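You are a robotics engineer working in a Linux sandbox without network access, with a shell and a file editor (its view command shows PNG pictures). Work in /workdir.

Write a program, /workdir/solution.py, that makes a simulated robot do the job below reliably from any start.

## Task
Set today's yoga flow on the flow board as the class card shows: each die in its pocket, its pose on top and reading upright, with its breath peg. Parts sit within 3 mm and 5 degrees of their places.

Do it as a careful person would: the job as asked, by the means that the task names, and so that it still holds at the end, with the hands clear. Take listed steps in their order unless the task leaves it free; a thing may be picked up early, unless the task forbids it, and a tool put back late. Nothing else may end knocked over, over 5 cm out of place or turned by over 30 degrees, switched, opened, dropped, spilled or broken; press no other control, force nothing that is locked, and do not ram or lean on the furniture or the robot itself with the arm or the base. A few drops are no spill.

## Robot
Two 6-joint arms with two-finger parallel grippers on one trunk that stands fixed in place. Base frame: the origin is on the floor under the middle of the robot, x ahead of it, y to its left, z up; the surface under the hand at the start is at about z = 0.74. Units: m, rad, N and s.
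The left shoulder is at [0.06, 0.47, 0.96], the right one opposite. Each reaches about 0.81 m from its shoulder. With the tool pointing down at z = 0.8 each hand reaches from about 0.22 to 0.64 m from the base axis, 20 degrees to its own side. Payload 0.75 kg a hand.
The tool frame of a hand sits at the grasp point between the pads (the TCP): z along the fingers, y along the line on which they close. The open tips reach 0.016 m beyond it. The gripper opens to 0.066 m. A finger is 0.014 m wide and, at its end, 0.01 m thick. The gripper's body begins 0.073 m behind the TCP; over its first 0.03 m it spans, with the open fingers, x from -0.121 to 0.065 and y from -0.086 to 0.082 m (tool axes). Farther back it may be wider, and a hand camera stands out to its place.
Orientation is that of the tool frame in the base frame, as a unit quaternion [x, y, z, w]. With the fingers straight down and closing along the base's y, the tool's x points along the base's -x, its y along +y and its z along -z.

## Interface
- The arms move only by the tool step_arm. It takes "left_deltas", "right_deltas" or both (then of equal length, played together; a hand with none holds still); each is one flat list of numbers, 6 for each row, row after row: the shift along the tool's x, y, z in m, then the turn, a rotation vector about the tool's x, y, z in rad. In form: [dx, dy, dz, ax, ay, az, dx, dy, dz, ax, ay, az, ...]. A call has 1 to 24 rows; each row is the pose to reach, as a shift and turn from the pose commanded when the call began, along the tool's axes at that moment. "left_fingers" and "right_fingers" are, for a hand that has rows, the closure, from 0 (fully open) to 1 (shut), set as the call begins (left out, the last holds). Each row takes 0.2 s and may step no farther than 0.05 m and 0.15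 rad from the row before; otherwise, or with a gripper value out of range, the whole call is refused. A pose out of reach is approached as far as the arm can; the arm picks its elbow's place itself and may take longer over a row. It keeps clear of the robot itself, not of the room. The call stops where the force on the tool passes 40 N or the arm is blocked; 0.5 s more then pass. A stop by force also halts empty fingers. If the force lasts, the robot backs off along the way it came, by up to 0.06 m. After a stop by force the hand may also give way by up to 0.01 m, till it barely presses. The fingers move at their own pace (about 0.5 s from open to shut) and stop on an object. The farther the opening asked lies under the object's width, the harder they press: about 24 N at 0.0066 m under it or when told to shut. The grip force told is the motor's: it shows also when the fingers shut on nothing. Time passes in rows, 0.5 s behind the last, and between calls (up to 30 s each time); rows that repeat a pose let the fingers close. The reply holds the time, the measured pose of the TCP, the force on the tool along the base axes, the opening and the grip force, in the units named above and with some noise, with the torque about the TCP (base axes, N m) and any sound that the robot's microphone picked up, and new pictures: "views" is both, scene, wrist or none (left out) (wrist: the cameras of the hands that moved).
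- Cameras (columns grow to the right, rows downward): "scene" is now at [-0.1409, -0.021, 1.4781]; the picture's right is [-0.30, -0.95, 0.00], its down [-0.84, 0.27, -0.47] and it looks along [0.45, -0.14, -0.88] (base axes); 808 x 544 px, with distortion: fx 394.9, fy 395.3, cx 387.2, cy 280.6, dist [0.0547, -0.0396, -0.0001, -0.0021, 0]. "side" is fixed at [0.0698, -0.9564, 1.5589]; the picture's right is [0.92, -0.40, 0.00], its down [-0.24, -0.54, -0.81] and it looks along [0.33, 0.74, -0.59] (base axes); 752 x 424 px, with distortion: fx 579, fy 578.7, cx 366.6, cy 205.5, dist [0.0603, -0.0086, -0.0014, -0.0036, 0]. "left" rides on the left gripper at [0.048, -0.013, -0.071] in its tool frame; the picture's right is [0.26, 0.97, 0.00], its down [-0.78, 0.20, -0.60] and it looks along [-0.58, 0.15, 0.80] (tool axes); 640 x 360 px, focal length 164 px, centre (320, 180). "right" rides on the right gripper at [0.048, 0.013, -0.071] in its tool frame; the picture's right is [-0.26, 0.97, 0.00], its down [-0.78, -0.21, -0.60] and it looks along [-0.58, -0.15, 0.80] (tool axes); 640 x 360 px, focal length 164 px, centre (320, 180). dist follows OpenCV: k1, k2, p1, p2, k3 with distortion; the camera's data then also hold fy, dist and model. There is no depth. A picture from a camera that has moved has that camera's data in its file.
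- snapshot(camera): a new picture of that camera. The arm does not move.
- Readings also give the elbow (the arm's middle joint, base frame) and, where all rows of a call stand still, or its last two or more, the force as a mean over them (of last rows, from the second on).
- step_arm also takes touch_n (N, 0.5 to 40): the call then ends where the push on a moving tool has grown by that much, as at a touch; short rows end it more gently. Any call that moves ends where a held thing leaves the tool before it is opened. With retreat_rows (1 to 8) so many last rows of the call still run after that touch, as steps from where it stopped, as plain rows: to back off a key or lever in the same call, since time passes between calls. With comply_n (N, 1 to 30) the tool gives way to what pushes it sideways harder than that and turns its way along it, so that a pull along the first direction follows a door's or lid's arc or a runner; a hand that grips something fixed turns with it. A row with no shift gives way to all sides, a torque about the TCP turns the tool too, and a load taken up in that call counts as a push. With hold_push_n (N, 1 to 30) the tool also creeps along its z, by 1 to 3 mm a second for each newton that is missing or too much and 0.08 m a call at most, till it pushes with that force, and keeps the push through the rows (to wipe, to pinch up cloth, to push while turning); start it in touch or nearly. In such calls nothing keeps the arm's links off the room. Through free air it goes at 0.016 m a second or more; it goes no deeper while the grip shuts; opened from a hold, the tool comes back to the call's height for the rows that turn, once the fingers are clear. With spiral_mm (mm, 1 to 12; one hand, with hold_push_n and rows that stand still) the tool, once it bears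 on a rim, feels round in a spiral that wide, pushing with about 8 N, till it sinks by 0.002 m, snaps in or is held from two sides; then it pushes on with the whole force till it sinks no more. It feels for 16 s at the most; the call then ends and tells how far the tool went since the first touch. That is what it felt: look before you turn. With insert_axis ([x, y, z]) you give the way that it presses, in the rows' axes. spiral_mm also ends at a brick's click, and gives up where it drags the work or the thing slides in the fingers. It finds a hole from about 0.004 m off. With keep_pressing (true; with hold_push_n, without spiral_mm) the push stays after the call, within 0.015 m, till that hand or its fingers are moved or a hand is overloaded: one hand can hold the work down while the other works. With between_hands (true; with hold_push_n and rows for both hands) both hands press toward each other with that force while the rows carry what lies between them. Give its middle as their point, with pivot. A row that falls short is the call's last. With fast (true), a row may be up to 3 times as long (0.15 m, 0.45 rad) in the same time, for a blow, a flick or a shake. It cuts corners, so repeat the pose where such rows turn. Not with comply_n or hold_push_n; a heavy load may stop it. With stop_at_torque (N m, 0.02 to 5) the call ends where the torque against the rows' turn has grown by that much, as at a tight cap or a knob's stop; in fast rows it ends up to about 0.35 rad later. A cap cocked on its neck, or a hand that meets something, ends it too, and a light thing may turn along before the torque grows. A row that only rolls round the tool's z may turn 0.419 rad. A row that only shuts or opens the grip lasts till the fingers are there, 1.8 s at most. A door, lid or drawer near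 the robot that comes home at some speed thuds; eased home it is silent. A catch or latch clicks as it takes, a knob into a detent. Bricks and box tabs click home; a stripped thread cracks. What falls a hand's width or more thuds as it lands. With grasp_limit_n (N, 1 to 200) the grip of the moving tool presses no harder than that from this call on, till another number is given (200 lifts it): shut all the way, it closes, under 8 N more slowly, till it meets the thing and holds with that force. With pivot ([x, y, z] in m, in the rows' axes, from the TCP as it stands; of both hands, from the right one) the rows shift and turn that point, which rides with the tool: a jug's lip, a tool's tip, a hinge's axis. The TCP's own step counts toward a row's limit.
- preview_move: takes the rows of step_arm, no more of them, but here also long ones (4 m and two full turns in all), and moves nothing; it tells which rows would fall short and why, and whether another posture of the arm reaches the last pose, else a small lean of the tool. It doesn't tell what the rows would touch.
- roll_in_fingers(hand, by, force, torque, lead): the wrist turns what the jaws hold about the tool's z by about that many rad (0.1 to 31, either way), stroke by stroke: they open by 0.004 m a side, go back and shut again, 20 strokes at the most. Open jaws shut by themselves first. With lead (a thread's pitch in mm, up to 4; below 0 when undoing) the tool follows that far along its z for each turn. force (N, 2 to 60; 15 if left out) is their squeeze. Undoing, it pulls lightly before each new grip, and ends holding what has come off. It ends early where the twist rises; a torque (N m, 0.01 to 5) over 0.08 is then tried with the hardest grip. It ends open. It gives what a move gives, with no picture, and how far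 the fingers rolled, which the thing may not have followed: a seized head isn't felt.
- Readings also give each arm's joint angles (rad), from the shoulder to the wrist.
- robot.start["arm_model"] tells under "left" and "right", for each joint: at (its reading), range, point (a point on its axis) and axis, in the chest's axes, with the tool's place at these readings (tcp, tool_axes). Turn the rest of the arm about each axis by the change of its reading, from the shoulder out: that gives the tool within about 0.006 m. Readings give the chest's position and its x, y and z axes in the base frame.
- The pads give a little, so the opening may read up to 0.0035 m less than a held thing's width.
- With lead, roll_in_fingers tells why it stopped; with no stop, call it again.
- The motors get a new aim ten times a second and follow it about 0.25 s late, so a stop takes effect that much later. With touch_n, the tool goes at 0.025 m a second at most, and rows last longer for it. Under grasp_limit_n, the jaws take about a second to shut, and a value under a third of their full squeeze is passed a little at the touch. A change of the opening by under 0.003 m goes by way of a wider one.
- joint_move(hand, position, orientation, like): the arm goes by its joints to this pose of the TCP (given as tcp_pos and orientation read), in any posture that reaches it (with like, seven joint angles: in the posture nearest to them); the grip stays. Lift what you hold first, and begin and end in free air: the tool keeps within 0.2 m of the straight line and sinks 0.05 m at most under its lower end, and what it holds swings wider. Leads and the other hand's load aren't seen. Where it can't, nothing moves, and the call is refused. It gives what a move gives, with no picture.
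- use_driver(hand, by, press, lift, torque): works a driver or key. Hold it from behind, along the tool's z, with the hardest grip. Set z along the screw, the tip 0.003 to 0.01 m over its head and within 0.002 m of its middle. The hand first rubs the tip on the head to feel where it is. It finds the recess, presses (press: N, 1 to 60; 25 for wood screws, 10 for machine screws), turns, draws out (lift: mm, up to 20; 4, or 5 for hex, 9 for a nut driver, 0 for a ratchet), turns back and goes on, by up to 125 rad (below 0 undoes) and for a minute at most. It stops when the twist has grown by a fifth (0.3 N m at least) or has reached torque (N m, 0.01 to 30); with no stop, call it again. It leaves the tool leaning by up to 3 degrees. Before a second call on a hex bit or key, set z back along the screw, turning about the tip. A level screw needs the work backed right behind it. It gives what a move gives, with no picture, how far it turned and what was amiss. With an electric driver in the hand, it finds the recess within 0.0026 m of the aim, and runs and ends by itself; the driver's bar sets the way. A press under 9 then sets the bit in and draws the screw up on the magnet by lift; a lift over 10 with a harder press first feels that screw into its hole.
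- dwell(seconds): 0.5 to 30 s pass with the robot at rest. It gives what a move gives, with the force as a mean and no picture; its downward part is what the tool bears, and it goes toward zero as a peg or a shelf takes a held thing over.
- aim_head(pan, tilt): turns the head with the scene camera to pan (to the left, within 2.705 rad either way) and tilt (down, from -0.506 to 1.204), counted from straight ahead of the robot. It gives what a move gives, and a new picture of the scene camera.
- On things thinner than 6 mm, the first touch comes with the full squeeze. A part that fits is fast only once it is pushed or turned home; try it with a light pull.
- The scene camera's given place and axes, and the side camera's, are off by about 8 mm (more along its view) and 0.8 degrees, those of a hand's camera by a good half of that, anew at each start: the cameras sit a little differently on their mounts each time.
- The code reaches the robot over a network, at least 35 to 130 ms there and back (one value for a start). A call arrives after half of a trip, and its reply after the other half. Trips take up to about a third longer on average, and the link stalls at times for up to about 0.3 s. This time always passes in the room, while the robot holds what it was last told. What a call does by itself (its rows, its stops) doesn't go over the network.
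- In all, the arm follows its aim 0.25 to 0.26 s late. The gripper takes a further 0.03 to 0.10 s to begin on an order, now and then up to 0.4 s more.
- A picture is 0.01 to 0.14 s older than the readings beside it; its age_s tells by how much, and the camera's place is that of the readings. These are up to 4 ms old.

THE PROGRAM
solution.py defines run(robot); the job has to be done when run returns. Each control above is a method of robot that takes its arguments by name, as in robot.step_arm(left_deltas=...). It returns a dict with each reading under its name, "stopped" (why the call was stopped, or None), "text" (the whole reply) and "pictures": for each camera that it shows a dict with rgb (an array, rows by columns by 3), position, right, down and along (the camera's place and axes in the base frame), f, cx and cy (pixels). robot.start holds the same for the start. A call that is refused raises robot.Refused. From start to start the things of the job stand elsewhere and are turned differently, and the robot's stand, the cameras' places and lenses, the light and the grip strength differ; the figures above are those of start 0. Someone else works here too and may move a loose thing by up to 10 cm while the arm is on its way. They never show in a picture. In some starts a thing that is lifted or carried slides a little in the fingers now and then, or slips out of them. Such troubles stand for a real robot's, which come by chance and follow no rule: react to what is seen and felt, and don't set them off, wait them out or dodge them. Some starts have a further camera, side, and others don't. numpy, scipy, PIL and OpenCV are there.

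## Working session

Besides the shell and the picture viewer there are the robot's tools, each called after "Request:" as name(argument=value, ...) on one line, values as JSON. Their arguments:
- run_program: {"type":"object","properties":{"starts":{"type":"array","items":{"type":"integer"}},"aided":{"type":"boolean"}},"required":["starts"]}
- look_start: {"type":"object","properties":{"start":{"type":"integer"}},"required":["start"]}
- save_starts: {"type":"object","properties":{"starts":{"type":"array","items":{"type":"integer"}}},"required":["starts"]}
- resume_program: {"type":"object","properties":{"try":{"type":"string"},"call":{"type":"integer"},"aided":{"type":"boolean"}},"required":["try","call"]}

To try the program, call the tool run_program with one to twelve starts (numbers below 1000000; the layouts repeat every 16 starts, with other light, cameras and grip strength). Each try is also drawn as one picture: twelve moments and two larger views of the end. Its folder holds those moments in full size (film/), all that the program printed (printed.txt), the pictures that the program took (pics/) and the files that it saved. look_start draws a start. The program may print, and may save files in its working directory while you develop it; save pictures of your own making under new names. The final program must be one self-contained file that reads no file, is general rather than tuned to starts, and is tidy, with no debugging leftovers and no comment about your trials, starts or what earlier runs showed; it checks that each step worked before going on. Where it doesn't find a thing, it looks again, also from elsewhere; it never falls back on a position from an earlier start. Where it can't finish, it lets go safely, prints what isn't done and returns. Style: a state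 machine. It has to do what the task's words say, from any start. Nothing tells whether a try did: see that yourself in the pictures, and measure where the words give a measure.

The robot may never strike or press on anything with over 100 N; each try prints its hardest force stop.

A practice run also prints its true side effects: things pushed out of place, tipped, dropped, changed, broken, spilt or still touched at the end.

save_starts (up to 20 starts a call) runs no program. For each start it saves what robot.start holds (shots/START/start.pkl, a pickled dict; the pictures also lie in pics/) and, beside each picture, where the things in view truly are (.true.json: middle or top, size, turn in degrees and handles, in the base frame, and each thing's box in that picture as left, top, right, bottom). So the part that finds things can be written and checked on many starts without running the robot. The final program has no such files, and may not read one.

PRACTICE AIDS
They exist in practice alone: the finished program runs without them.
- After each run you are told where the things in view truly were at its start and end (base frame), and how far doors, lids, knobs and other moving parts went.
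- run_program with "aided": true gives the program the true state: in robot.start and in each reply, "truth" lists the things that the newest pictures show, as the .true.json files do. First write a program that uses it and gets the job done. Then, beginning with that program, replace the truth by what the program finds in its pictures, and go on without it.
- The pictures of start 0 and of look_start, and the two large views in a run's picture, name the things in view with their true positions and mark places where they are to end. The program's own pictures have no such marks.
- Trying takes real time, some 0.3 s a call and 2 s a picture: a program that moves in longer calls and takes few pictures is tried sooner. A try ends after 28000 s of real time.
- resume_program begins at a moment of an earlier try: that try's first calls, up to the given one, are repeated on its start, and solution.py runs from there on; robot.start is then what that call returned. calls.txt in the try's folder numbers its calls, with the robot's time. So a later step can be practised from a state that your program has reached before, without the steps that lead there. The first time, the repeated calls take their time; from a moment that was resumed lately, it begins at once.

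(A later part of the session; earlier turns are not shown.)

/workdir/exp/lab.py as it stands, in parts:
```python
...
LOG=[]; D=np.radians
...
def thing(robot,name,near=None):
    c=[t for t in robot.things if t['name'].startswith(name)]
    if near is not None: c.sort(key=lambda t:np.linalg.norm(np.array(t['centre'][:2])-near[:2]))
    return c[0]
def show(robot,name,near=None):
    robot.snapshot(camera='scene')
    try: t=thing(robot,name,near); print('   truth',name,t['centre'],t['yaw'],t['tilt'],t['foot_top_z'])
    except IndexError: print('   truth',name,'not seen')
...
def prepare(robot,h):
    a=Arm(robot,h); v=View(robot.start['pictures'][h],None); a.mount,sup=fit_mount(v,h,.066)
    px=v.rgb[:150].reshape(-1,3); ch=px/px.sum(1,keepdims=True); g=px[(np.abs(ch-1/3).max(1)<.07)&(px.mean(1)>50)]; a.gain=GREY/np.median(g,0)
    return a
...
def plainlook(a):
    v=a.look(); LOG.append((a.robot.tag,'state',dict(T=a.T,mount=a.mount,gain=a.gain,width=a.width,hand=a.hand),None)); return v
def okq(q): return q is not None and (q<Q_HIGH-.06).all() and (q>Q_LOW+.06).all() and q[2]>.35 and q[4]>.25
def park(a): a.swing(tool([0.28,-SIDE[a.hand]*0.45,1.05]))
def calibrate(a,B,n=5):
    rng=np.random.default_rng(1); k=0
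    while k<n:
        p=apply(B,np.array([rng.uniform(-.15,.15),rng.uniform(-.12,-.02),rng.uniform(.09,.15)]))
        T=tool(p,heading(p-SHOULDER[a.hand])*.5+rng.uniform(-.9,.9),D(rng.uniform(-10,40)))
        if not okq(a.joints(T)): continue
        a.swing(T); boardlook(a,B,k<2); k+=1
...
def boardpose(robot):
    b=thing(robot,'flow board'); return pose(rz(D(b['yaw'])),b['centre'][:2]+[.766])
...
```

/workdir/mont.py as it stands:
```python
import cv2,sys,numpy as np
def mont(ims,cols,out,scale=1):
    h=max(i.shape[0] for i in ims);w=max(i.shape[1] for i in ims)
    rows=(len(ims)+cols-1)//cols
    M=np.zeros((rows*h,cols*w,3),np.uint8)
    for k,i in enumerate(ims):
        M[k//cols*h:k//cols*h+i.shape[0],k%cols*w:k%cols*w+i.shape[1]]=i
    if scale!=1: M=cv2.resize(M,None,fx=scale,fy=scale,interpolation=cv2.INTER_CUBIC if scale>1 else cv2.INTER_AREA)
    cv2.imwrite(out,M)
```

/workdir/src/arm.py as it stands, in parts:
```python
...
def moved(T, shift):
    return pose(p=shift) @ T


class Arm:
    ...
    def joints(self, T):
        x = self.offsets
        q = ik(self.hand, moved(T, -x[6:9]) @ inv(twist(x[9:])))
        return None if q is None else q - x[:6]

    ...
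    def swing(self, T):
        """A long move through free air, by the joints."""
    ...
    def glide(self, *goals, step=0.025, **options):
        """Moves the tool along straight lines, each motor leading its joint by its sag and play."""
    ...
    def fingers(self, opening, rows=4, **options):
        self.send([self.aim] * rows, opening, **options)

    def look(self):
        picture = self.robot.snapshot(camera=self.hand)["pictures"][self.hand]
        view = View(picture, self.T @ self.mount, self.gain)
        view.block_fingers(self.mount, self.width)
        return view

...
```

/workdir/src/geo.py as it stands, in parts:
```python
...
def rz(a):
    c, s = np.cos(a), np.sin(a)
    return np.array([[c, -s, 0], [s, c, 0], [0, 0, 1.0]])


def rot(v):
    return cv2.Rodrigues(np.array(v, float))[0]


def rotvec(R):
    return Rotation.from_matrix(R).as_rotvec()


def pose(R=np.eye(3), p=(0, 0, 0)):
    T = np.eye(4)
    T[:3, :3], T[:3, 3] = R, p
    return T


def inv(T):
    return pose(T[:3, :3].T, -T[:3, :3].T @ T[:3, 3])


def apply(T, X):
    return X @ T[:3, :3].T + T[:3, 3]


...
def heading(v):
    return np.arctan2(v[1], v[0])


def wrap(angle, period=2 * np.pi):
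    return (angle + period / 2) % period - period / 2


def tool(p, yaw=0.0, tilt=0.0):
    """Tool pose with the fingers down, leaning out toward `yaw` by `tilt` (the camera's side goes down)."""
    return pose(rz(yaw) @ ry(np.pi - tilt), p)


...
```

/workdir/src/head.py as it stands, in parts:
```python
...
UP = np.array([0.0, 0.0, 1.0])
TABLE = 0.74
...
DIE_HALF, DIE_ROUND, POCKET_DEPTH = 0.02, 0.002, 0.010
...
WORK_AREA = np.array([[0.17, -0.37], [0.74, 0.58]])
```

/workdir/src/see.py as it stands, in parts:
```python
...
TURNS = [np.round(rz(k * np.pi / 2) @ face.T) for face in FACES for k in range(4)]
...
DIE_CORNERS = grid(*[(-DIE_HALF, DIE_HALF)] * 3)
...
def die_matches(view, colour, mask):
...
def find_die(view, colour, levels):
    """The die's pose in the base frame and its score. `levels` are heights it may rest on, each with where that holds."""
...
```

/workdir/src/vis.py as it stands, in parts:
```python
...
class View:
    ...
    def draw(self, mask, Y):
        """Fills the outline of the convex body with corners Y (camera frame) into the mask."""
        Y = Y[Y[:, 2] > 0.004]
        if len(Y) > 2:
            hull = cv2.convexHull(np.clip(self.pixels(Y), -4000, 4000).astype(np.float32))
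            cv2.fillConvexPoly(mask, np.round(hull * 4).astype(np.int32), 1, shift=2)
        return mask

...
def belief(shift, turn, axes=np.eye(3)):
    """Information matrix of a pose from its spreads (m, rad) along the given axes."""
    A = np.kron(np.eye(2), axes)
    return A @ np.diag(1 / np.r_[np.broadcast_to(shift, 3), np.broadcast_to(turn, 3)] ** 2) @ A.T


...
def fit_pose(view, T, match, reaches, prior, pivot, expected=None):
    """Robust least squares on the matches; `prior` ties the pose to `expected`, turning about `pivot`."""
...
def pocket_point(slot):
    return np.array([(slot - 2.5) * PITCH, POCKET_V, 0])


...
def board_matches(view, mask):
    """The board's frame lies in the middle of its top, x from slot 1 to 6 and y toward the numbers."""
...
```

```bash
cd /workdir; cat src/arm.py src/see.py; cut -c1-150 src/ink.py | head -20
```

```text
# ---------------------------------------------------------------- one arm

def motor_lead(hand, q):
    """How far each motor's aim must lead its joint: the sag under the arm's weight, and the play from friction."""
    s = SIDE[hand]
    A = rz(s * q[0])
    F = A @ ry(q[1] + q[2])
    G = F @ rz(s * q[3])
    R = G @ ry(q[4])
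    axes = np.array([s * UP, A[:, 1], A[:, 1], s * F[:, 2], G[:, 1], s * R[:, 2]])
    levers = axes @ np.cross([(A @ ry(q[1] + BEND))[:, 2], F[:, 2], R[:, 2]], UP).T
    sag = (levers * SAG).sum(1)
    return sag, PLAY + PLAY_BY_LOAD * np.abs(sag)


def between(A, B, t):
    return pose(A[:3, :3] @ rot(t * rotvec(A[:3, :3].T @ B[:3, :3])), (1 - t) * A[:3, 3] + t * B[:3, 3])


def gap(A, B):
    """Distance and angle between two poses."""
    return np.linalg.norm(A[:3, 3] - B[:3, 3]), np.linalg.norm(rotvec(A[:3, :3].T @ B[:3, :3]))


def moved(T, shift):
    return pose(p=shift) @ T


class Arm:
    """An arm's readings and command, with a learnt model of where its tool and camera truly are."""

    def __init__(self, robot, hand):
        self.robot, self.hand = robot, hand
        self.offsets, self.doubt = np.zeros(15), np.diag(OFFSET_SPREAD ** 2)
        self.mount, self.gain = camera_mount(hand), np.ones(3)
        self.sense = np.zeros(6)
        self.note(robot.start)
        self.aim = self.q + motor_lead(hand, self.q)[0]

    def note(self, reply):
        h = self.hand
        q = ik(h, pose(Rotation.from_quat(reply[h + "_orientation"]).as_matrix(), reply[h + "_tcp_pos"]))
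        self.q = np.delete(reply[h + "_joint angles"], 2) if q is None else q
        self.width, self.stopped = reply[h + "_width"], reply.get("stopped")
        self.reply = reply

    def placed(self, q, offsets=None):
        x = self.offsets if offsets is None else offsets
        return moved(fk(self.hand, q + x[:6]) @ twist(x[9:]), x[6:9])

    def joints(self, T):
        x = self.offsets
        q = ik(self.hand, moved(T, -x[6:9]) @ inv(twist(x[9:])))
        return None if q is None else q - x[:6]

    @property
    def T(self):
        return self.placed(self.q)

    def swing(self, T):
        """A long move through free air, by the joints."""
        q = self.joints(T)
        sag, play = motor_lead(self.hand, q)
        sense = np.sign(q - self.q)
        aim = q + sag + play * sense
        goal = fk(self.hand, aim)
        self.note(self.robot.joint_move(hand=self.hand, position=goal[:3, 3].tolist(), like=np.insert(aim, 2, 0).tolist(),
                                        orientation=Rotation.from_matrix(goal[:3, :3]).as_quat().tolist()))
        self.aim, self.sense = aim, sense

    def send(self, aims, opening=None, **options):
        """Plays these motor aims as rows."""
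        for first in range(0, len(aims), 24):
            part, origin = aims[first:first + 24], inv(fk(self.hand, self.aim))
            order = {self.hand + "_deltas": np.concatenate([untwist(origin @ fk(self.hand, a)) for a in part]).tolist()}
            if opening is not None:
                order[self.hand + "_fingers"] = float(np.clip(1 - opening / FULL_OPENING, 0, 1))
            self.note(self.robot.step_arm(views="none", **order, **options))
            self.aim = part[-1]
            if self.stopped:
                return

    def glide(self, *goals, step=0.025, **options):
        """Moves the tool along straight lines, each motor leading its joint by its sag and play."""
        T, last, aims = self.T, self.q, []
        lead = self.aim - self.q - motor_lead(self.hand, self.q)[0]
        for goal in goals:
            distance, angle = gap(T, goal)
            count = int(max(distance / step, angle / (3.6 * step))) + 1
            for k in range(count):
                q = self.joints(between(T, goal, (k + 1) / count))
                sag, play = motor_lead(self.hand, q)
                moving = np.abs(q - last) > 0.0007
                self.sense = np.where(moving, np.sign(q - last), self.sense)
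                lead = np.where(moving, play * self.sense, np.clip(lead, -play, play))
                last = np.where(moving, q, last)
                aims.append(last + sag + lead)
            T = goal
        self.send(aims, **options)

    def fingers(self, opening, rows=4, **options):
        self.send([self.aim] * rows, opening, **options)

    def look(self):
        picture = self.robot.snapshot(camera=self.hand)["pictures"][self.hand]
        view = View(picture, self.T @ self.mount, self.gain)
        view.block_fingers(self.mount, self.width)
        return view

    def camera_spread(self, pivot):
        """Slopes of a seen pose by the offsets, and the covariance that is to be expected of it."""
        centre = pose(p=pivot)
        here = self.T @ self.mount @ centre
        J = np.array([untwist(inv(self.placed(self.q, self.offsets + 1e-5 * e) @ self.mount @ centre) @ here)
                      for e in np.eye(15)]).T / 1e-5
        return J, J @ self.doubt @ J.T + np.diag(SCATTER ** 2)

    def learn(self, thing, fit, pivot):
        """Kalman update of the offsets from a picture of a thing whose pose is known."""
        centre = pose(p=pivot)
        before = self.offsets
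        for _ in range(2):
            miss = untwist(inv(centre) @ fit.T @ inv(thing) @ self.T @ self.mount @ centre)
            J, spread = self.camera_spread(pivot)
            gain = self.doubt @ J.T @ np.linalg.inv(spread + 4 * np.linalg.inv(fit.information))
            self.offsets = before + gain @ (miss + J @ (self.offsets - before))
        self.doubt = self.doubt - gain @ J @ self.doubt + np.diag((0.01 * OFFSET_SPREAD) ** 2)


# ---------------------------------------------------------------- dice

# A face's frame holds its right, its up and its normal. Opposite faces show the same pose.
FACES = [np.eye(3), rx(np.pi)] + [rz(k * np.pi / 2) @ np.roll(np.eye(3), 1, 0) for k in range(4)]
FACE_POSE = (0, 0, 1, 2, 1, 2)
TURNS = [np.round(rz(k * np.pi / 2) @ face.T) for face in FACES for k in range(4)]
DIE_CREASES = box_creases(np.full(3, DIE_HALF - DIE_ROUND), 0.003)
DIE_CORNERS = grid(*[(-DIE_HALF, DIE_HALF)] * 3)
FACE_CELLS = grid(*[np.linspace(-0.017, 0.017, 24)] * 2)


def printed(name, xy, blur):
    """Ink of a pose at points of its face, blurred by so many metres."""
    cell = 2 * DIE_HALF / FONT.shape[1]
    face = cv2.GaussianBlur(FONT[POSES.index(name)], (0, 0), blur / cell)
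    return sample(face, (xy * [1, -1] + DIE_HALF) / cell - 0.5)


def stroke_edges(name):
    """Points on the outline of a pose's figure, with the direction into the ink."""
    xy = grid(np.arange(-0.018, 0.018, 0.0002), np.arange(-0.006, 0.018, 0.0002))
    xy = xy[np.abs(printed(name, xy, 0.0005) - 0.5) < 0.04]
    xy = xy[np.unique(np.round(xy / 0.0025), axis=0, return_index=True)[1]]
    slope = [printed(name, xy + d, 0.0008) - printed(name, xy - d, 0.0008) for d in 0.0004 * np.eye(2)]
    return np.c_[xy, np.full(len(xy), DIE_HALF)], unit(np.c_[slope[0], slope[1], np.zeros(len(xy))])


STROKES = {name: stroke_edges(name) for name in POSES}


def ink_level(rgb, colour):
    return -rgb[..., :2].mean(-1) if colour == "yellow" else rgb.min(-1)


def normalised(rows, floor=1e-6):
    rows = rows - rows.mean(-1, keepdims=True)
    return rows / np.sqrt((rows ** 2).sum(-1, keepdims=True) + floor ** 2 * rows.shape[-1])


def facing(T, least):
    """The faces of a die at pose T (camera frame) that show, with the cosine of their slant."""
    eye = inv(T)[:3, 3]
    slants = [unit(eye - DIE_HALF * face[:, 2]) @ face[:, 2] for face in FACES]
    return [(k, slant) for k, slant in enumerate(slants) if slant > least]


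def ink_score(view, T, colour, mask):
    """How well the faces in view show the poses that this die would show there, up to 1."""
    total = weights = 0.0
    for k, slant in facing(T, 0.15):
        uv = view.pixels(apply(T, np.c_[FACE_CELLS, np.full(len(FACE_CELLS), DIE_HALF)] @ FACES[k].T))
        free = view.clear(uv, mask)
        if free.mean() > 0.3:
            blur = max(0.0006, 0.7 * T[2, 3] / view.f[0] / np.sqrt(slant))
            wanted = printed(DICE[colour][FACE_POSE[k]], FACE_CELLS[free], blur)
            weight = free.mean() * slant ** 1.5
            total += weight * normalised(wanted) @ normalised(ink_level(sample(view.rgb, uv[free]), colour), 0.02 * GREY)
            weights += weight
    return total / (weights + 0.02)


def die_matches(view, colour, mask):
    def match(T, reach):
        outline = rounded_outline(DIE_CREASES, DIE_ROUND, inv(T)[:3, 3])
        if colour == "black":
            found = [weighted(bright_edges(view, T, *outline, reach, mask, 0.06), 0.5)]
        else:
            found = [colour_edges(view, T, *outline, reach, mask, colour)]
        for k, _ in facing(T, 0.3) if T[2, 3] < 0.0016 * view.f[0] else []:
            X, into = (part @ FACES[k].T for part in STROKES[DICE[colour][FACE_POSE[k]]])
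            bright = -into if colour == "yellow" else into
            found.append(bright_edges(view, T, X, np.cross(into, FACES[k][:, 2]), bright, reach, mask, 0.05))
        return joined(*found)
    return match


def die_guesses(view, colour, height, allowed, count):
    """Poses of a die whose top face, at that height, matches the picture best."""
    cell = 0.002
    xs, ys = (np.arange(low, high, cell) for low, high in WORK_AREA.T)
    points = grid(xs, ys, [height]).reshape(len(xs), len(ys), 3)
    Y = apply(inv(view.T), points)
    uv = view.pixels(Y)
    shown = view.clear(uv) & (Y[..., 2] > 0.02) & (view.T[2, 3] - height > 0.25 * np.linalg.norm(Y, axis=-1))
    rgb = sample(view.rgb, uv)
    level = ink_level(rgb, colour)
    if colour == "black":
        ink = cv2.dilate(level, np.ones((13, 13), np.uint8))
        own = ramp(rgb.max(-1), 0.72 * ink, 0.55 * ink) * ramp(rgb.max(-1) - level, 0.22 * ink, 0.12 * ink)
    else:
        own = sample(view.colour(colour), uv)
    gate = cv2.blur(own * shown, (17, 17), borderType=cv2.BORDER_CONSTANT) * allowed(points)
    places = np.argwhere(gate[9:-9, 9:-9] > 0.25) + 9
    disc = grid(*[np.arange(-9, 10)] * 2)
    disc = disc[np.linalg.norm(disc, axis=1) < 9.3]
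    patches = normalised(level[tuple(np.moveaxis(places[:, None] + disc, -1, 0))], 0.04 * GREY)
    if not len(places):
        return []
    blur = max(0.001, 0.8 * np.median(Y[..., 2][tuple(places.T)]) / view.f[0])
    turns = [rz(yaw) @ FACES[k].T for k in (0, 2, 3) for yaw in np.arange(48) * np.pi / 24]
    wanted = [printed(name, np.concatenate([disc * cell @ rz(yaw)[:2, :2] for yaw in np.arange(48) * np.pi / 24]), blur)
              for name in DICE[colour]]
    scores = patches @ normalised(np.reshape(wanted, (len(turns), -1))).T * ramp(gate[tuple(places.T)], 0.1, 0.45)[:, None]
    guesses = []
    for _ in range(count):
        i, k = np.unravel_index(scores.argmax(), scores.shape)
        if scores[i, k] > 0.35:
            guesses.append((scores[i, k], pose(turns[k], points[tuple(places[i])] - DIE_HALF * UP)))
        scores[np.abs(places - places[i]).max(1) < 3] = 0
    return guesses


def resting_belief(view, shift, turn):
    return belief(shift, turn, view.T[:3, :3].T)


def find_die(view, colour, levels):
    """The die's pose in the base frame and its score. `levels` are heights it may rest on, each with where that holds."""
    best = (0.0, None)
    for floor, allowed in levels:
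        for _, W in die_guesses(view, colour, floor + 2 * DIE_HALF, allowed, 3):
            T = inv(view.T) @ W
            loose = 1 if floor == TABLE else 3
            prior = resting_belief(view, (0.006, 0.006, 0.002 * loose), (0.02 * loose, 0.02 * loose, 0.15))
            fit = fit_pose(view, T, die_matches(view, colour, view.blocked), (3, 3, 2, 2), prior, T[:3, 3])
            score, k = max((ink_score(view, fit.T @ pose(turn), colour, view.blocked), k) for k, turn in enumerate(TURNS))
            score *= ramp(fit.support, 0.2, 0.6)
            if score > best[0]:
                best = (score, view.T @ fit.T @ pose(TURNS[k]))
    return best


# ---------------------------------------------------------------- pegs

RING = np.array([rz(a)[:, 0] for a in np.arange(28) * np.pi / 14])
HEAD_CORNERS = np.concatenate([RING * r + z * UP for r, z in (
    (HEAD_RADIUS, HEAD_ROUND - HEAD_HALF), (HEAD_RADIUS, HEAD_HALF - HEAD_ROUND),
    (HEAD_RADIUS - HEAD_ROUND, -HEAD_HALF), (HEAD_RADIUS - HEAD_ROUND, HEAD_HALF))])
STEM_CORNERS = np.concatenate([RING * STEM_RADIUS + z * UP for z in (-HEAD_HALF, STEM_END)])


def cylinder_outline(radius, low, high, rounding, eye):
    """Outline of an upright cylinder with rounded rims, seen from `eye`."""
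    core = radius - rounding
    ends = np.repeat([[0, 0, -1.0], [0, 0, 1.0]], len(RING), 0)
    ring = np.tile(RING, (2, 1))
    parts = [rounded_outline((ring * core + np.where(ends < 0, low + rounding, high - rounding) * UP, ring, ends), rounding, eye)]
    if np.hypot(*eye[:2]) > 1.5 * radius:
        heights = np.linspace(low + rounding, high - rounding, 10)[1:-1, None] * UP
        for side in (-1, 1):
            n = rz(heading(eye) + side * np.arccos(radius / np.hypot(*eye[:2])))[:, 0]
            parts.append((n * radius + heights, np.tile(UP, (8, 1)), np.tile(n, (8, 1))))
    return joined(*parts)


def peg_matches(view, colour, mask):
    def match(T, reach):
        outline = cylinder_outline(HEAD_RADIUS, -HEAD_HALF, HEAD_HALF, HEAD_ROUND, inv(T)[:3, 3])
        return colour_edges(view, T, *outline, reach, mask, colour)
    return match


def peg_masks(view, T):
    """The pixels of a peg's head and of as much of its stem as shows."""
    head, stem = (view.draw(np.zeros_like(view.blocked), apply(T, corners)) for corners in (HEAD_CORNERS, STEM_CORNERS))
    return (head & ~stem, stem) if inv(T)[2, 3] < -HEAD_HALF else (head, stem & ~head)


def peg_score(view, T, colour, mask):
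    """How well a peg at this pose covers its colour and no more, with a little for a stem that looks like wood."""
    head, stem = peg_masks(view, T)
    left, top, w, h = cv2.boundingRect(head | stem)
    if w * h == 0:
        return 0.0
    reach = 1 + int(0.002 * view.f[0] / T[2, 3])
    window = np.s_[max(0, top - reach):top + h + reach, max(0, left - reach):left + w + reach]
    head, stem, free, own = head[window], stem[window], mask[window] == 0, view.colour(colour)[window]
    near = (cv2.dilate(head, np.ones((2 * reach + 1,) * 2, np.uint8)) > 0) & free
    overlap = (own * head)[near].sum() / (np.maximum(own, head)[near].sum() + 0.15 * (head > free).sum() + 1)
    wood = (view.colour("wood")[window] - own)[(stem > 0) & free]
    return overlap + 0.15 * (wood - 0.3).sum() / (len(wood) + 0.1 * head.sum() + 1)


def peg_attitudes(floor):
    """The ways a peg can rest: on its stem, seated, on its head or on its side."""
    yield np.eye(3), floor - STEM_END
    if floor == BOARD_TOP:
        yield np.eye(3), floor + HEAD_HALF
    yield rx(np.pi), floor + HEAD_HALF
    for yaw in np.arange(6) * np.pi / 6:
        yield rz(yaw) @ ry(np.pi / 2), floor + HEAD_RADIUS


def peg_blobs(view, colour):
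    """Middles of the patches of that colour, each with its inner radius in pixels and the size of the whole patch."""
    own = ((view.colour(colour) > 0.45) & (view.blocked == 0)).astype(np.uint8)
    own = cv2.morphologyEx(own, cv2.MORPH_CLOSE, np.ones((3, 3), np.uint8))
    _, labels, stats, _ = cv2.connectedComponentsWithStats(own)
    depth = cv2.GaussianBlur(cv2.distanceTransform(own, cv2.DIST_L2, 5), (0, 0), 1)
    for _ in range(40):
        _, radius, _, (u, v) = cv2.minMaxLoc(depth)
        if radius < 1.2:
            return
        area = stats[labels[v, u], cv2.CC_STAT_AREA]
        yield np.array([u, v], float), radius + 0.8, area
        cv2.circle(depth, (u, v), int(1.6 * radius + 3), 0, -1)
        if area > 40 * (radius + 0.8) ** 2 or radius > 45:
            depth[labels == labels[v, u]] = 0


def find_pegs(view, colour, levels, upright=False):
    """Scores and poses (base frame) of the pegs of that colour, the best first."""
    pegs = []
    for uv, radius, area in peg_blobs(view, colour):
        best = (0.0, None)
        for floor, allowed in levels:
            for R, height in peg_attitudes(floor):
                W = pose(R, view.on_plane(uv, height))
                T = inv(view.T) @ W
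                size = HEAD_RADIUS * view.f[0] / T[2, 3]
                if upright and R[2, 2] < 0.5 or not (0.4 < radius / size < 1.7 and area < 25 * size ** 2 and allowed(W[:3, 3])):
                    continue
                prior = resting_belief(view, (0.006, 0.006, 0.0012), (0.02, 0.02, 0.3))
                reach = int(np.clip(0.4 * size, 2, 7))
                fit = fit_pose(view, T, peg_matches(view, colour, view.blocked), (reach, reach, 2), prior, T[:3, 3])
                for T in [fit.T, fit.T @ pose(rx(np.pi))] if abs(R[2, 2]) < 0.5 else [fit.T]:
                    W = view.T @ T
                    score = peg_score(view, T, colour, view.blocked) - 0.02 * (R[2, 2] < 0.5) - 10 * abs(W[2, 3] - height)
                    if score > best[0]:
                        best = (score, W)
        if best[0] > 0.45:
            pegs.append(best)
    kept = []
    for score, W in sorted(pegs, key=lambda peg: -peg[0]):
        if all(np.linalg.norm(W[:2, 3] - other[:2, 3]) > 0.015 for _, other in kept):
            kept.append((score, W))
    return kept

# The printed poses as a font: twelve upright faces of 48 by 48 cells, each cell 0 (bare) to 3 (ink).
POSES = "COW CAT DOG PLANK COBRA CHILD TREE STAFF STAR BOAT WHEEL CHAIR".split()
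FONT = np.frombuffer(zlib.decompress(base64.b64decode("""
eNrtXYu24yAIzJD//+dtIyAaVOi293X0nG1721ExiToO6B7HTr83Aetv7I9EWH3T/Hie7c/3b/pf7c+4vjjH+OevjwxQW84A/nyYfKWCXuOfOZ5J/5riFVYy
rvAEUzAhgH8Y/sxCpRm0wOO6jiXJDVjh+yp/M55m95fS+Pvzf047AJyvJj0MkS76DcNEbCwpj9hRH7byh98IXH0KVy8nkj5Zrg+ccYkU9Xy7PpZ/V4+44bVE
QXB2KrnhFI9ievmRM0jCaCQ0eGCJb8pnY0DeGHrBuAHXFeGmY4LnK1i7OxfiPqFmTNA7d6DeMi/D7dNOO8nDlEBTN9Gv4DI/hnKYCTiSAcwhaDq1d3OwmoWA
7QTTDqybihhbkrZScHZsjDf5MS0+y9+wnJL/Y77e+O/FO2Rnzn+89QX+8jBIpDOpUpthi3nMQbkVFxOYDVuMuXp46biF/o/KL7eGiQCPDJjcXqpjBz1XLlfu
MR4Vjwt/IlQ+6kJsjgc38VoVUTEICzp/rYzKc/p45ZfJPCTkEMLWaTrgYlOfnd4zVBBlniRkCJN0MMSNSfArS8hi+ML2KFqByBxRAsckJlhBlVhiGYwZCDTZ
Wh2oIEn4en1oxSh7nr2oALenZprBIbRTvMf6Jxn8BwAjPPxHflTBUGobSDpjQwddedzD/+Yc0sgI1GtBI/GWIDIvoao8g7WIzO6XIHtWNce9X4+HAUwJWCll
MuYbBOEvJKYwBxo0gBy8yrPw8cWetnwWqPy1VzG6fqKJACRqtjbaCFLD51+0qJNtmBBWeyexxaCddvr+ETcFz3FIda/l8Akaqd6yMC+kA8goe2SX2Qjio3wY
hj9Ijig+Uge68lY5cKsfSz1hQO0RxU9VzdHMT3vGyHZd8V7pn6pXXO6d/pKiiCAy8Reucr0Wtxn1D8pTKlH8VRszEHLXYTitH+3517NoNnKAf7SYxRiW2ouw
g8tWxx5WsCB+vicIxaR7e43hxd/FDFT+JHrLfdhpp//r9uklVXKUyIpKaRHq04QjYxC9UEEK/1IFGZ2OshkkgCml7KUzJHKYDMhkkACmSC+oOWgsKHgC5Tle
//pVhBksTNxW7KGVwK0MQ8ZQTngbtViVlrBU5Z72zTEJZKJyADRvjnTGZIZqKF4RRsq9vSl2DFf15Cz44h7CvVeDhRsRWtiPFMJXoODpdotVvFF7SDQaIhGm
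XL5HonAx3QLrXT0eGi9EHERl74gz8TQRPzvttNNOi/kuMRHplJ3jBMEMeDHGC7EMdcAPMVIzP4QIo1VMAhlayNIitIhxBRoe2wXdD3Ss4TX3/WgNo0JglTIJ
nv0ysvPF3amZozV62rsEwpRsLDOjvI4GiQauLEICeo7CNtp7Ao5Kl6ILNSmYUmXnRhb9xTJzxnOM8g2v5av5Fn8jTMp+tL26+UFige7Xp8FT3YHhKVLoA6Ab
srVp0U4fG4Xmm0beo9Ns/Jt1KUo7wsKjCFJkxuKDdMmMg/hQ+WfMx2bwCU0qhf6Bz9v3SjhfMQA2sSnMaconL8CFtTOZ1UnEFBZtzuJ/6jOQDf0h2ccpWyHv
LLiEC1MTBKQ+JeeecjgPavnFZ+WVX/H8LPfmj/GkNl128IeZPUWDWthPHAPJctjNHnfjbn0FUaM53RuA9hUde90sYKcP8KrUOJskVvGQ5I3f+N+CT3sfb2lU
ROskW5PExkUWca8B5KWUHvRDBzJffDNb36v04zS6Xhc+JsJSJseHrLvBlQNICDHk7c5QOzy7q0DeU2WlJfUAk32DL3hZZabaf7On27cvjaeBQ1Q9iOIjQ9Wr
/f3v3syyScxOv50ueWmEH4zOw+H8HKQ3TRfGfhF7o0sLygcOZQKZXsGfaYEprS9lpvl4aJWM/pnzFspSO+yLU8dFZvvdS+ctrCpInrfQKT/T3fIMoPuqO6H8
```

```bash
cd /workdir; cat dev.py mk.sh exp/lab.py t22.py; cat exp/e6.py
```

```text
import pickle,json,glob,sys,time
from mont import mont
import os
for _m in ['head','ink','geo','vis','see','arm','plan','job']:
    if os.path.exists(f'src/{_m}.py'): exec(compile(open(f'src/{_m}.py').read(),f'src/{_m}.py','exec'))
np.set_printoptions(precision=1,suppress=True,linewidth=200,sign=' ')
def rd(r,h): return pose(Rotation.from_quat(r[h+'_orientation']).as_matrix(), r[h+'_tcp_pos'])
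def canvas(view,z=2): return cv2.resize(np.clip(view.rgb[...,::-1],0,255).astype(np.uint8),None,fx=z,fy=z,interpolation=cv2.INTER_CUBIC)
def dots(im,uv,col,z=2,r=1):
    for u in uv:
        if np.abs(u).max()<3000: cv2.circle(im,(int((u[0]+.5)*z*8-4),int((u[1]+.5)*z*8-4)),r*8,col,-1,shift=3)
def looks(runs,tags=None):
    """yield (run, tag, hand, View, state, truth) for logged wrist looks"""
    for run in runs:
        L=pickle.load(open(run+'/log.pkl','rb')); pic=None
        for tag,n,k,r in L:
            if n=='snapshot': pic=r
            if n=='state' and (tags is None or tag in tags):
                h=k['hand']; v=View(pic['pictures'][h],k['T']@k['mount'],k['gain']); v.block_fingers(k['mount'],k['width'])
                yield run,tag,h,v,k,pic.get('truth')
#!/bin/bash
cat src/head.py src/ink.py src/geo.py src/vis.py $(ls src/see.py 2>/dev/null) src/arm.py exp/lab.py exp/$1.py > solution.py; python3 -m py_compile solution.py


import pickle, time
np.set_printoptions(precision=1,suppress=True,linewidth=200,sign=' ')
LOG=[]; D=np.radians
class Spy:
    def __init__(s,r): s.r=r; s.start=r.start; s.Refused=r.Refused; s.tag=''; s.truth={}; s.t=0; s.keep(r.start)
    def keep(s,r):
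        s.t=r.get('t',s.t)
        if r.get('truth'): s.things=r['truth']
    def __getattr__(s,n):
        def f(**k):
            r=getattr(s.r,n)(**k); s.keep(r); LOG.append((s.tag,n,k,dict(r))); return r
        return f
def thing(robot,name,near=None):
    c=[t for t in robot.things if t['name'].startswith(name)]
    if near is not None: c.sort(key=lambda t:np.linalg.norm(np.array(t['centre'][:2])-near[:2]))
    return c[0]
def show(robot,name,near=None):
    robot.snapshot(camera='scene')
    try: t=thing(robot,name,near); print('   truth',name,t['centre'],t['yaw'],t['tilt'],t['foot_top_z'])
    except IndexError: print('   truth',name,'not seen')
def shaken(view,T,pivot,mask,span):
    eye=inv(T)[:3,3]; X,al,out=rounded_outline(BOARD_CREASES,BOARD_ROUND,eye); uv,n,ok=image_normals(view,T,X,al,out)
    W=cv2.GaussianBlur(view.colour('wood'),(0,0),2); best=[]
    C=pose(p=pivot)
    for w in grid(*[np.linspace(-span,span,7)]*3):
        Tk=C@pose(rot(w))@inv(C)@T; u=view.pixels(apply(Tk,X[ok])); c=view.clear(u,mask)
        best.append((((sample(W,u-5*n[ok])-sample(W,u+5*n[ok]))*c).sum(),Tk))
    best.sort(key=lambda b:-b[0]); return [b[1] for b in best[:5]]
def prepare(robot,h):
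    a=Arm(robot,h); v=View(robot.start['pictures'][h],None); a.mount,sup=fit_mount(v,h,.066)
    px=v.rgb[:150].reshape(-1,3); ch=px/px.sum(1,keepdims=True); g=px[(np.abs(ch-1/3).max(1)<.07)&(px.mean(1)>50)]; a.gain=GREY/np.median(g,0)
    return a
def boardlook(a,B,wide=False,learn=True):
    v=a.look(); T0=inv(v.T)@B; pv=inv(a.mount)[:3,3]; m=board_matches(v,v.blocked)
    f=max((fit_pose(v,T,m,(10,7,5,3,2,2),belief(.008,.08),pv,T0) for T in (shaken(v,T0,pv,v.blocked,.11) if wide else [T0])),key=lambda f:f.count)
    e=untwist(inv(a.T)@B@inv(f.T)@inv(a.mount)); LOG.append((a.robot.tag,'state',dict(T=a.T,mount=a.mount,gain=a.gain,B=B,fit=f.T,width=a.width,hand=a.hand),None))
    print('   board',e[:3]*1e3,np.degrees(e[3:]),'%.2f %d'%(f.support,f.count))
    if learn and f.support>.6: a.learn(B,f,pv)
    return B@inv(f.T)@inv(a.mount)
def plainlook(a):
    v=a.look(); LOG.append((a.robot.tag,'state',dict(T=a.T,mount=a.mount,gain=a.gain,width=a.width,hand=a.hand),None)); return v
def okq(q): return q is not None and (q<Q_HIGH-.06).all() and (q>Q_LOW+.06).all() and q[2]>.35 and q[4]>.25
def park(a): a.swing(tool([0.28,-SIDE[a.hand]*0.45,1.05]))
def calibrate(a,B,n=5):
    rng=np.random.default_rng(1); k=0
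    while k<n:
        p=apply(B,np.array([rng.uniform(-.15,.15),rng.uniform(-.12,-.02),rng.uniform(.09,.15)]))
        T=tool(p,heading(p-SHOULDER[a.hand])*.5+rng.uniform(-.9,.9),D(rng.uniform(-10,40)))
        if not okq(a.joints(T)): continue
        a.swing(T); boardlook(a,B,k<2); k+=1
def report(a,G,tag):
    T=a.T; print(tag,'t',a.reply['t'],(T[:3,3]-G[:3,3])*1e3,np.degrees(rotvec(T[:3,:3]@G[:3,:3].T)),'F',a.reply[a.hand+'_force'],'w',a.width,a.reply[a.hand+'_gripper_force'],a.stopped)
def boardpose(robot):
    b=thing(robot,'flow board'); return pose(rz(D(b['yaw'])),b['centre'][:2]+[.766])
def run(robot):
    robot=Spy(robot)
    try: main(robot)
    finally: pickle.dump(LOG,open('log.pkl','wb'))
from dev import *
inarea=lambda p:((p[...,:2]>WORK_AREA[0])&(p[...,:2]<WORK_AREA[1])).all(-1)
LV=[(TABLE,inarea)]; bad=[]; rows=[]; prow=[]; tt=0; n=0
R0={'green':FACES[3].T,'red':FACES[2].T,'teal':FACES[3].T,'black':FACES[2].T}
for run,tag,h,v,k,truth in looks(sorted(glob.glob('runs/008_*')),['close']):
    for t in truth:
        name=t['name'].split()[0]; c=np.array(t['centre']); Y=apply(inv(v.T),c); d=np.linalg.norm(Y)
        if 'die' in t['name'] and Y[2]>.03 and d<.25:
            vis=v.clear(v.pixels(apply(inv(v.T),c+DIE_CORNERS*[.8,.8,0]+[0,0,.02]))).mean()
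            if vis<.7: continue
            t0=time.time(); s,W=find_die(v,name,LV); tt+=time.time()-t0; n+=1
            if W is None: rows.append((name,d,0,99,99,99,0,0)); bad.append((v,c,None)); continue
            Rr=rz(np.radians(t['yaw'])).T@W[:3,:3]; k=np.argmax([np.trace(T.T@Rr) for T in TURNS]); e=np.degrees(rotvec(Rr@TURNS[k].T))
            rows.append((name,d,s,np.linalg.norm(W[:2,3]-c[:2])*1e3,(W[2,3]-c[2])*1e3,e[2],np.hypot(*e[:2]),k))
            if s<.6 or rows[-1][3]>5: bad.append((v,c,W))
    for col in BREATHS:
        P=find_pegs(v,col,LV); T=[t for t in truth if t['name'].startswith(col+' breath')]
        for t in T:
            c=np.array(t['centre']); Y=apply(inv(v.T),c); d=np.linalg.norm(Y)
            if d>.22 or Y[2]<.03 or v.clear(v.pixels(apply(inv(v.T),c+HEAD_CORNERS+[0,0,.006]))).mean()<.9: continue
            m=[(np.linalg.norm(apply(W,UP*-.0055)[:2]-c[:2])*1e3,s,W) for s,W in P]; m=min(m,key=lambda x:x[0]) if m else (99,0,np.eye(4))
            ti=np.degrees(np.arccos(m[2][2,2])); prow.append((d,m[1],m[0],abs(ti-t['tilt'])))
            if m[0]>4 or abs(ti-t['tilt'])>10 or t['tilt']>45: print('peg',run[-2:],col,'d %.2f s %.2f err %.1f tilt %d/%d'%(d,m[1],m[0],ti,t['tilt']),np.degrees(heading(m[2][:3,2])).round(),t['yaw'])
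        for s,W in P:
            if min([np.linalg.norm(W[:2,3]-t['centre'][:2]) for t in T]+[1])>.02: print('false peg',run[-2:],col,round(s,2),W[:3,3]*1e3)
print('die time',tt/n)
for nm in DICE:
    r=np.array([x[1:] for x in rows if x[0]==nm]); ok=r[:,2]<5
    print(nm,len(r),ok.sum(),'score',np.percentile(r[ok,1],[5,50])*100,'bad scores',r[~ok,1]*100,'xy',r[ok,2].mean().round(1),'z',r[ok,3].mean().round(1),r[ok,3].std().round(1),'yaw',r[ok,4].std().round(1),'tilt',r[ok,5].mean().round(1),np.unique(r[ok,6],return_counts=True))
p=np.array(prow); print(len(p),np.percentile(p[:,1],[2,10,50])*100,np.percentile(p[:,2],[50,90]))
ims=[]
for v,c,W in bad[:24]:
    im=canvas(v,1); u=v.project(c).astype(int)
    if W is not None: dots(im,v.project(apply(W,DIE_CORNERS)),(0,255,0),1)
    ims.append(cv2.getRectSubPix(im,(110,110),tuple(map(float,u))))
if ims: mont(ims,8,'v/a.png',1.5)
def main(robot):
    import builtins; builtins.print=lambda *a,**k:None
    B=boardpose(robot); rng=np.random.default_rng(int(abs(robot.start['left_tcp_pos'][0])*1e4))
    LOG.append(('start','start',{},dict(robot.start)))
    L,R=prepare(robot,'left'),prepare(robot,'right'); park(L); park(R); robot.tag='survey'; robot.aim_head(pan=.1,tilt=.9)
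    things=[t for t in robot.things if 'die' in t['name'] or 'breath' in t['name']]; B=boardpose(robot)
    a=L if rng.random()<.55 else R
    robot.tag='cal'; calibrate(a,B,4); n=0; k=0
    while n<10 and k<5000:
        k+=1; t=things[rng.integers(len(things))]
        if 'breath' in t['name'] and t['tilt']<45 and rng.random()<.6: continue
        c=np.array(t['centre']); T=tool([0,0,0],heading(c-SHOULDER[a.hand])+rng.uniform(-2.3,2.3),D(rng.uniform(-30,30)))
        T[:3,3]=c-T[:3,:3]@[rng.uniform(.005,.03),0,rng.uniform(.065,.10)]
        q=a.joints(T); lo=apply(T,np.array([[0,.04,.016],[0,-.04,.016],[.065,0,-.06],[-.12,0,-.085],[0,.086,-.07],[0,-.086,-.07]]))
        if not okq(q) or abs(q[3])>1.6 or lo[:,2].min()<.797 or (lo[:,1].max()>.4 and lo[:,2].min()<.84) or lo[:,0].max()>.62: continue
        a.swing(moved(T,[0,0,.07])); a.glide(T); robot.tag='close'; plainlook(a); a.glide(moved(T,[0,0,.07])); n+=1
    park(a)
```

View /workdir/start0/pics/000_scene.png

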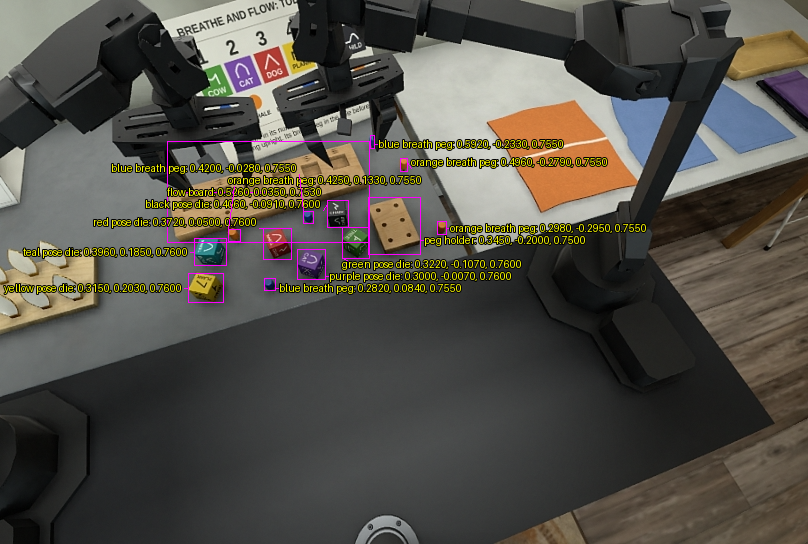

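```bash
cd /workdir; ls runs runs/008_start16 runs/008_start16/pics | head -60; python3 - <<'E'
import json,glob
for s in (0,7):
    f=glob.glob(f'shots/{s}/pics/*scene*.true.json')[0]
    d=json.load(open(f)); 
    for t in (d if isinstance(d,list) else d['things']): print({k:v for k,v in t.items() if k!='box'})
    print()
E
```

```text
runs:
002_start4
003_start0
004_start0
004_start2
004_start5
005_start0
006_start0
007_start0
008_start16
008_start17
008_start19
008_start20
008_start22
008_start23
008_start25
008_start30

runs/008_start16:
calls.txt
film
film.png
log.pkl
pics
printed.txt
solution.py

runs/008_start16/pics:
000_left.json
000_left.png
000_right.json
000_right.png
000_scene.json
000_scene.png
000_side.json
000_side.png
003_scene.json
003_scene.png
005_left.json
005_left.png
007_left.json
007_left.png
010_left.json
010_left.png
012_left.json
012_left.png
015_left.json
015_left.png
020_left.json
020_left.png
025_left.json
025_left.png
029_left.json
029_left.png
034_left.json
034_left.png
039_left.json
039_left.png
044_left.json
044_left.png
{'name': 'flow board', 'centre': [0.526, 0.035, 0.753], 'size': [0.43, 0.13, 0.026], 'yaw': -88.0, 'tilt': 0, 'foot_top_z': [0.74, 0.766]}
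{'name': 'green pose die', 'centre': [0.322, -0.107, 0.76], 'size': [0.04, 0.04, 0.04], 'yaw': -56.0, 'tilt': 90, 'foot_top_z': [0.74, 0.78]}
{'name': 'purple pose die', 'centre': [0.3, -0.007, 0.76], 'size': [0.04, 0.04, 0.04], 'yaw': 141.0, 'tilt': 0, 'foot_top_z': [0.74, 0.78]}
{'name': 'red pose die', 'centre': [0.372, 0.05, 0.76], 'size': [0.04, 0.04, 0.04], 'yaw': -172.0, 'tilt': 90, 'foot_top_z': [0.74, 0.78]}
{'name': 'yellow pose die', 'centre': [0.315, 0.203, 0.76], 'size': [0.04, 0.04, 0.04], 'yaw': 59.0, 'tilt': 0, 'foot_top_z': [0.74, 0.78]}
{'name': 'teal pose die', 'centre': [0.396, 0.185, 0.76], 'size': [0.04, 0.04, 0.04], 'yaw': -21.0, 'tilt': 90, 'foot_top_z': [0.74, 0.78]}
{'name': 'black pose die', 'centre': [0.406, -0.091, 0.76], 'size': [0.04, 0.04, 0.04], 'yaw': -14.0, 'tilt': 90, 'foot_top_z': [0.74, 0.78]}
{'name': 'blue breath peg', 'centre': [0.282, 0.084, 0.755], 'size': [0.018, 0.018, 0.031], 'yaw': 177.0, 'tilt': 0, 'foot_top_z': [0.74, 0.771]}
{'name': 'orange breath peg', 'centre': [0.496, -0.279, 0.755], 'size': [0.018, 0.018, 0.031], 'yaw': 26.0, 'tilt': 0, 'foot_top_z': [0.74, 0.771]}
{'name': 'orange breath peg', 'centre': [0.425, 0.133, 0.755], 'size': [0.018, 0.018, 0.031], 'yaw': -14.0, 'tilt': 0, 'foot_top_z': [0.74, 0.771]}
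{'name': 'blue breath peg', 'centre': [0.592, -0.233, 0.755], 'size': [0.018, 0.018, 0.031], 'yaw': 12.0, 'tilt': 0, 'foot_top_z': [0.74, 0.771]}
{'name': 'blue breath peg', 'centre': [0.42, -0.028, 0.755], 'size': [0.018, 0.018, 0.031], 'yaw': -143.0, 'tilt': 0, 'foot_top_z': [0.74, 0.771]}
{'name': 'orange breath peg', 'centre': [0.298, -0.295, 0.755], 'size': [0.018, 0.018, 0.031], 'yaw': 177.0, 'tilt': 0, 'foot_top_z': [0.74, 0.771]}
{'name': 'peg holder', 'centre': [0.345, -0.2, 0.75], 'size': [0.08, 0.124, 0.02], 'yaw': -90.0, 'tilt': 0, 'foot_top_z': [0.74, 0.76]}

{'name': 'flow board', 'centre': [0.549, 0.079, 0.753], 'size': [0.43, 0.13, 0.026], 'yaw': -95.0, 'tilt': 0, 'foot_top_z': [0.74, 0.766]}
{'name': 'green pose die', 'centre': [0.314, 0.002, 0.76], 'size': [0.04, 0.04, 0.04], 'yaw': -101.0, 'tilt': 90, 'foot_top_z': [0.74, 0.78]}
{'name': 'purple pose die', 'centre': [0.394, 0.262, 0.76], 'size': [0.04, 0.04, 0.04], 'yaw': 94.0, 'tilt': 0, 'foot_top_z': [0.74, 0.78]}
{'name': 'red pose die', 'centre': [0.361, 0.128, 0.76], 'size': [0.04, 0.04, 0.04], 'yaw': 176.0, 'tilt': 90, 'foot_top_z': [0.74, 0.78]}
{'name': 'yellow pose die', 'centre': [0.303, 0.376, 0.76], 'size': [0.04, 0.04, 0.04], 'yaw': 49.0, 'tilt': 0, 'foot_top_z': [0.74, 0.78]}
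{'name': 'teal pose die', 'centre': [0.303, 0.22, 0.76], 'size': [0.04, 0.04, 0.04], 'yaw': -25.0, 'tilt': 90, 'foot_top_z': [0.74, 0.78]}
{'name': 'black pose die', 'centre': [0.422, 0.098, 0.76], 'size': [0.04, 0.04, 0.04], 'yaw': 21.0, 'tilt': 90, 'foot_top_z': [0.74, 0.78]}
{'name': 'blue breath peg', 'centre': [0.438, -0.125, 0.755], 'size': [0.018, 0.018, 0.031], 'yaw': -7.0, 'tilt': 0, 'foot_top_z': [0.74, 0.771]}
{'name': 'orange breath peg', 'centre': [0.383, -0.158, 0.749], 'size': [0.018, 0.018, 0.031], 'yaw': -180.0, 'tilt': 90, 'foot_top_z': [0.736, 0.761]}
{'name': 'orange breath peg', 'centre': [0.415, 0.045, 0.755], 'size': [0.018, 0.018, 0.031], 'yaw': 174.0, 'tilt': 0, 'foot_top_z': [0.74, 0.771]}
{'name': 'blue breath peg', 'centre': [0.269, -0.175, 0.755], 'size': [0.018, 0.018, 0.031], 'yaw': 58.0, 'tilt': 0, 'foot_top_z': [0.74, 0.771]}
{'name': 'blue breath peg', 'centre': [0.308, -0.169, 0.755], 'size': [0.018, 0.018, 0.031], 'yaw': -165.0, 'tilt': 0, 'foot_top_z': [0.74, 0.771]}
{'name': 'orange breath peg', 'centre': [0.255, -0.127, 0.755], 'size': [0.018, 0.018, 0.031], 'yaw': -131.0, 'tilt': 0, 'foot_top_z': [0.74, 0.771]}
{'name': 'peg holder', 'centre': [0.345, -0.1, 0.75], 'size': [0.08, 0.124, 0.02], 'yaw': -90.0, 'tilt': 0, 'foot_top_z': [0.74, 0.76]}
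{'name': 'white petal', 'centre': [0.38, 0.539, 0.784], 'size': [0.036, 0.021, 0.077], 'yaw': -90.0, 'tilt': 2, 'foot_top_z': [0.745, 0.823]}
{'name': 'white petal', 'centre': [0.465, 0.567, 0.784], 'size': [0.036, 0.021, 0.077], 'yaw': -90.0, 'tilt': 2, 'foot_top_z': [0.745, 0.823]}
```

```bash
cd /workdir; cat >> exp/lab.py <<'E'
inarea=lambda p:((p[...,:2]>WORK_AREA[0])&(p[...,:2]<WORK_AREA[1])).all(-1)
def fmt(T): return '%s %s'%(T[:3,3]*1e3,np.degrees(rotvec(T[:3,:3])))
def flat(W):
    R=W[:3,:3]; k=np.abs(R[2]).argmax(); n=R[:,k]*np.sign(R[2,k]); return pose(rot(np.cross(n,UP))@R,W[:3,3])
def lookdie(a,col,z=None):
    v=plainlook(a); s,W=find_die(v,col,[(TABLE,inarea)]); 
    print('   die %.2f'%s,W[:3,3]*1e3,'tilt',np.degrees(np.arccos(np.abs(W[2,:3]).max())).round(1)); return flat(W)
def heldfit(a,v,col,H):
    """H: die in tool frame"""
    T=inv(a.mount)@H
    f=fit_pose(v,T,die_matches(v,col,v.blocked),(10,7,5,3,2,2),belief(.004,.06),T[:3,3])
    return a.mount@f.T,f
def relook(a,col,H,B,tag=''):
    v=a.look(); H,f=heldfit(a,v,col,H); mask=v.draw(v.blocked.copy(),apply(f.T,DIE_CORNERS*1.05))
    T0=inv(v.T)@B; pv=inv(a.mount)[:3,3]
    g=fit_pose(v,T0,board_matches(v,mask),(10,7,5,3,2,2),belief(.004,.03),pv)
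    LOG.append((a.robot.tag,'state',dict(T=a.T,mount=a.mount,gain=a.gain,B=B,fit=g.T,H=H,width=a.width,hand=a.hand),None))
    return H,inv(g.T)@f.T,f,g
def grasp_die(a,col,W,yaw,tilt,up=.009,opening=.066):
    """grasp with tool heading nearest to yaw"""
    def G(W):
        ax=[k for k in range(3) if abs(W[2,k])<.5][0]; y=heading(W[:3,ax])+DIAG[0]; y=yaw+wrap(y-yaw,np.pi/2)
        return tool(W[:3,3]+up*UP,y,tilt)
    g=G(W); a.swing(moved(g,[0,0,.12])); a.glide(moved(g,[0,0,.055]),opening=opening); W=lookdie(a,col); g=G(W)
    a.glide(moved(g,[0,0,.035]),g,step=.012); v=plainlook(a); H,f=heldfit(a,v,col,inv(a.T)@W); print('   open  ',fmt(H@inv(inv(g)@W)),'%.2f %d'%(f.support,f.count))
    a.fingers(0,5); v=plainlook(a); H1,f=heldfit(a,v,col,H); print('   closed',fmt(pose(H1[:3,:3]@H[:3,:3].T,H1[:3,3])),'%.2f %d'%(f.support,f.count),a.width)
    a.glide(moved(g,[0,0,.07])); v=plainlook(a); H2,f=heldfit(a,v,col,H1); print('   lifted',fmt(pose(H2[:3,:3]@H[:3,:3].T,H2[:3,3])),'%.2f %d'%(f.support,f.count),a.width)
    return H2
DIAG=[0]
def truthpose(t): return pose(rz(D(t['yaw'])),t['centre'])
E
cat > exp/e7.py <<'E'
def main(robot):
    B=boardpose(robot); L,R=prepare(robot,'left'),prepare(robot,'right'); park(L); park(R); robot.aim_head(pan=.1,tilt=.9)
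    a=L; robot.tag='cal'; calibrate(a,B,4); col='purple'; slot=1
    robot.tag='grasp'; t=thing(robot,'purple') if any('purple' in t['name'] for t in robot.things) else None
    W=pose(rz(D(141)),[.3,-.007,.76])
    H=grasp_die(a,col,W,D(-40),D(20))
    P=pose(p=pocket_point(slot)+[0,0,DIE_HALF])
    best=None
    for T in TURNS:
        G=B@P@pose(T)@inv(H); q=a.joints(G)
        if G[2,2]<-.8 and okq(q) and (best is None or abs(q[3])+abs(q[5])<best[0]): best=(abs(q[3])+abs(q[5]),T)
    P=P@pose(best[1]); robot.tag='insert'
    G=B@P@inv(H); a.swing(moved(G,[0,0,.06]))
    for off in ([0,0,0],[0,1.5,0],[2.5,0,0],[0,-3.5,0],[0,0,4],[0,0,0]):
        Q=pose(p=[off[0]*1e-3,off[1]*1e-3,0])@P@pose(rot(best[1].T@UP*D(off[2])))
        a.glide(moved(B@Q@inv(H),[0,0,.006])); H,rel,f,g=relook(a,col,H,B); B=a.T@a.mount@g.T
        e=lambda rel:fmt(pose(rel[:3,:3]@P[:3,:3].T,rel[:3,3]-P[:3,3]))
        print(off,'hover',e(rel),'%.2f %d %.2f %d'%(f.support,f.count,g.support,g.count))
        G=B@Q@inv(H); a.glide(moved(G,[0,0,.002]),moved(G,[0,0,-.014]),step=.003); H,rel,f,g=relook(a,col,H,B)
        print('     down',e(rel),'%.2f %d %.2f %d'%(f.support,f.count,g.support,g.count),a.reply['left_force'],a.stopped,'H',H[:3,3]*1e3); show(robot,'flow')
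        if off==[0,0,0] and rel[2,3]<.015 and 'again' in dir(): break
        again=1; a.glide(moved(G,[0,0,.006]),step=.006)
    a.fingers(.05); a.glide(moved(a.T,[0,0,.06])); plainlook(a); show(robot,'purple'); park(a)
E
./mk.sh e7
```

```text
(no output)
```

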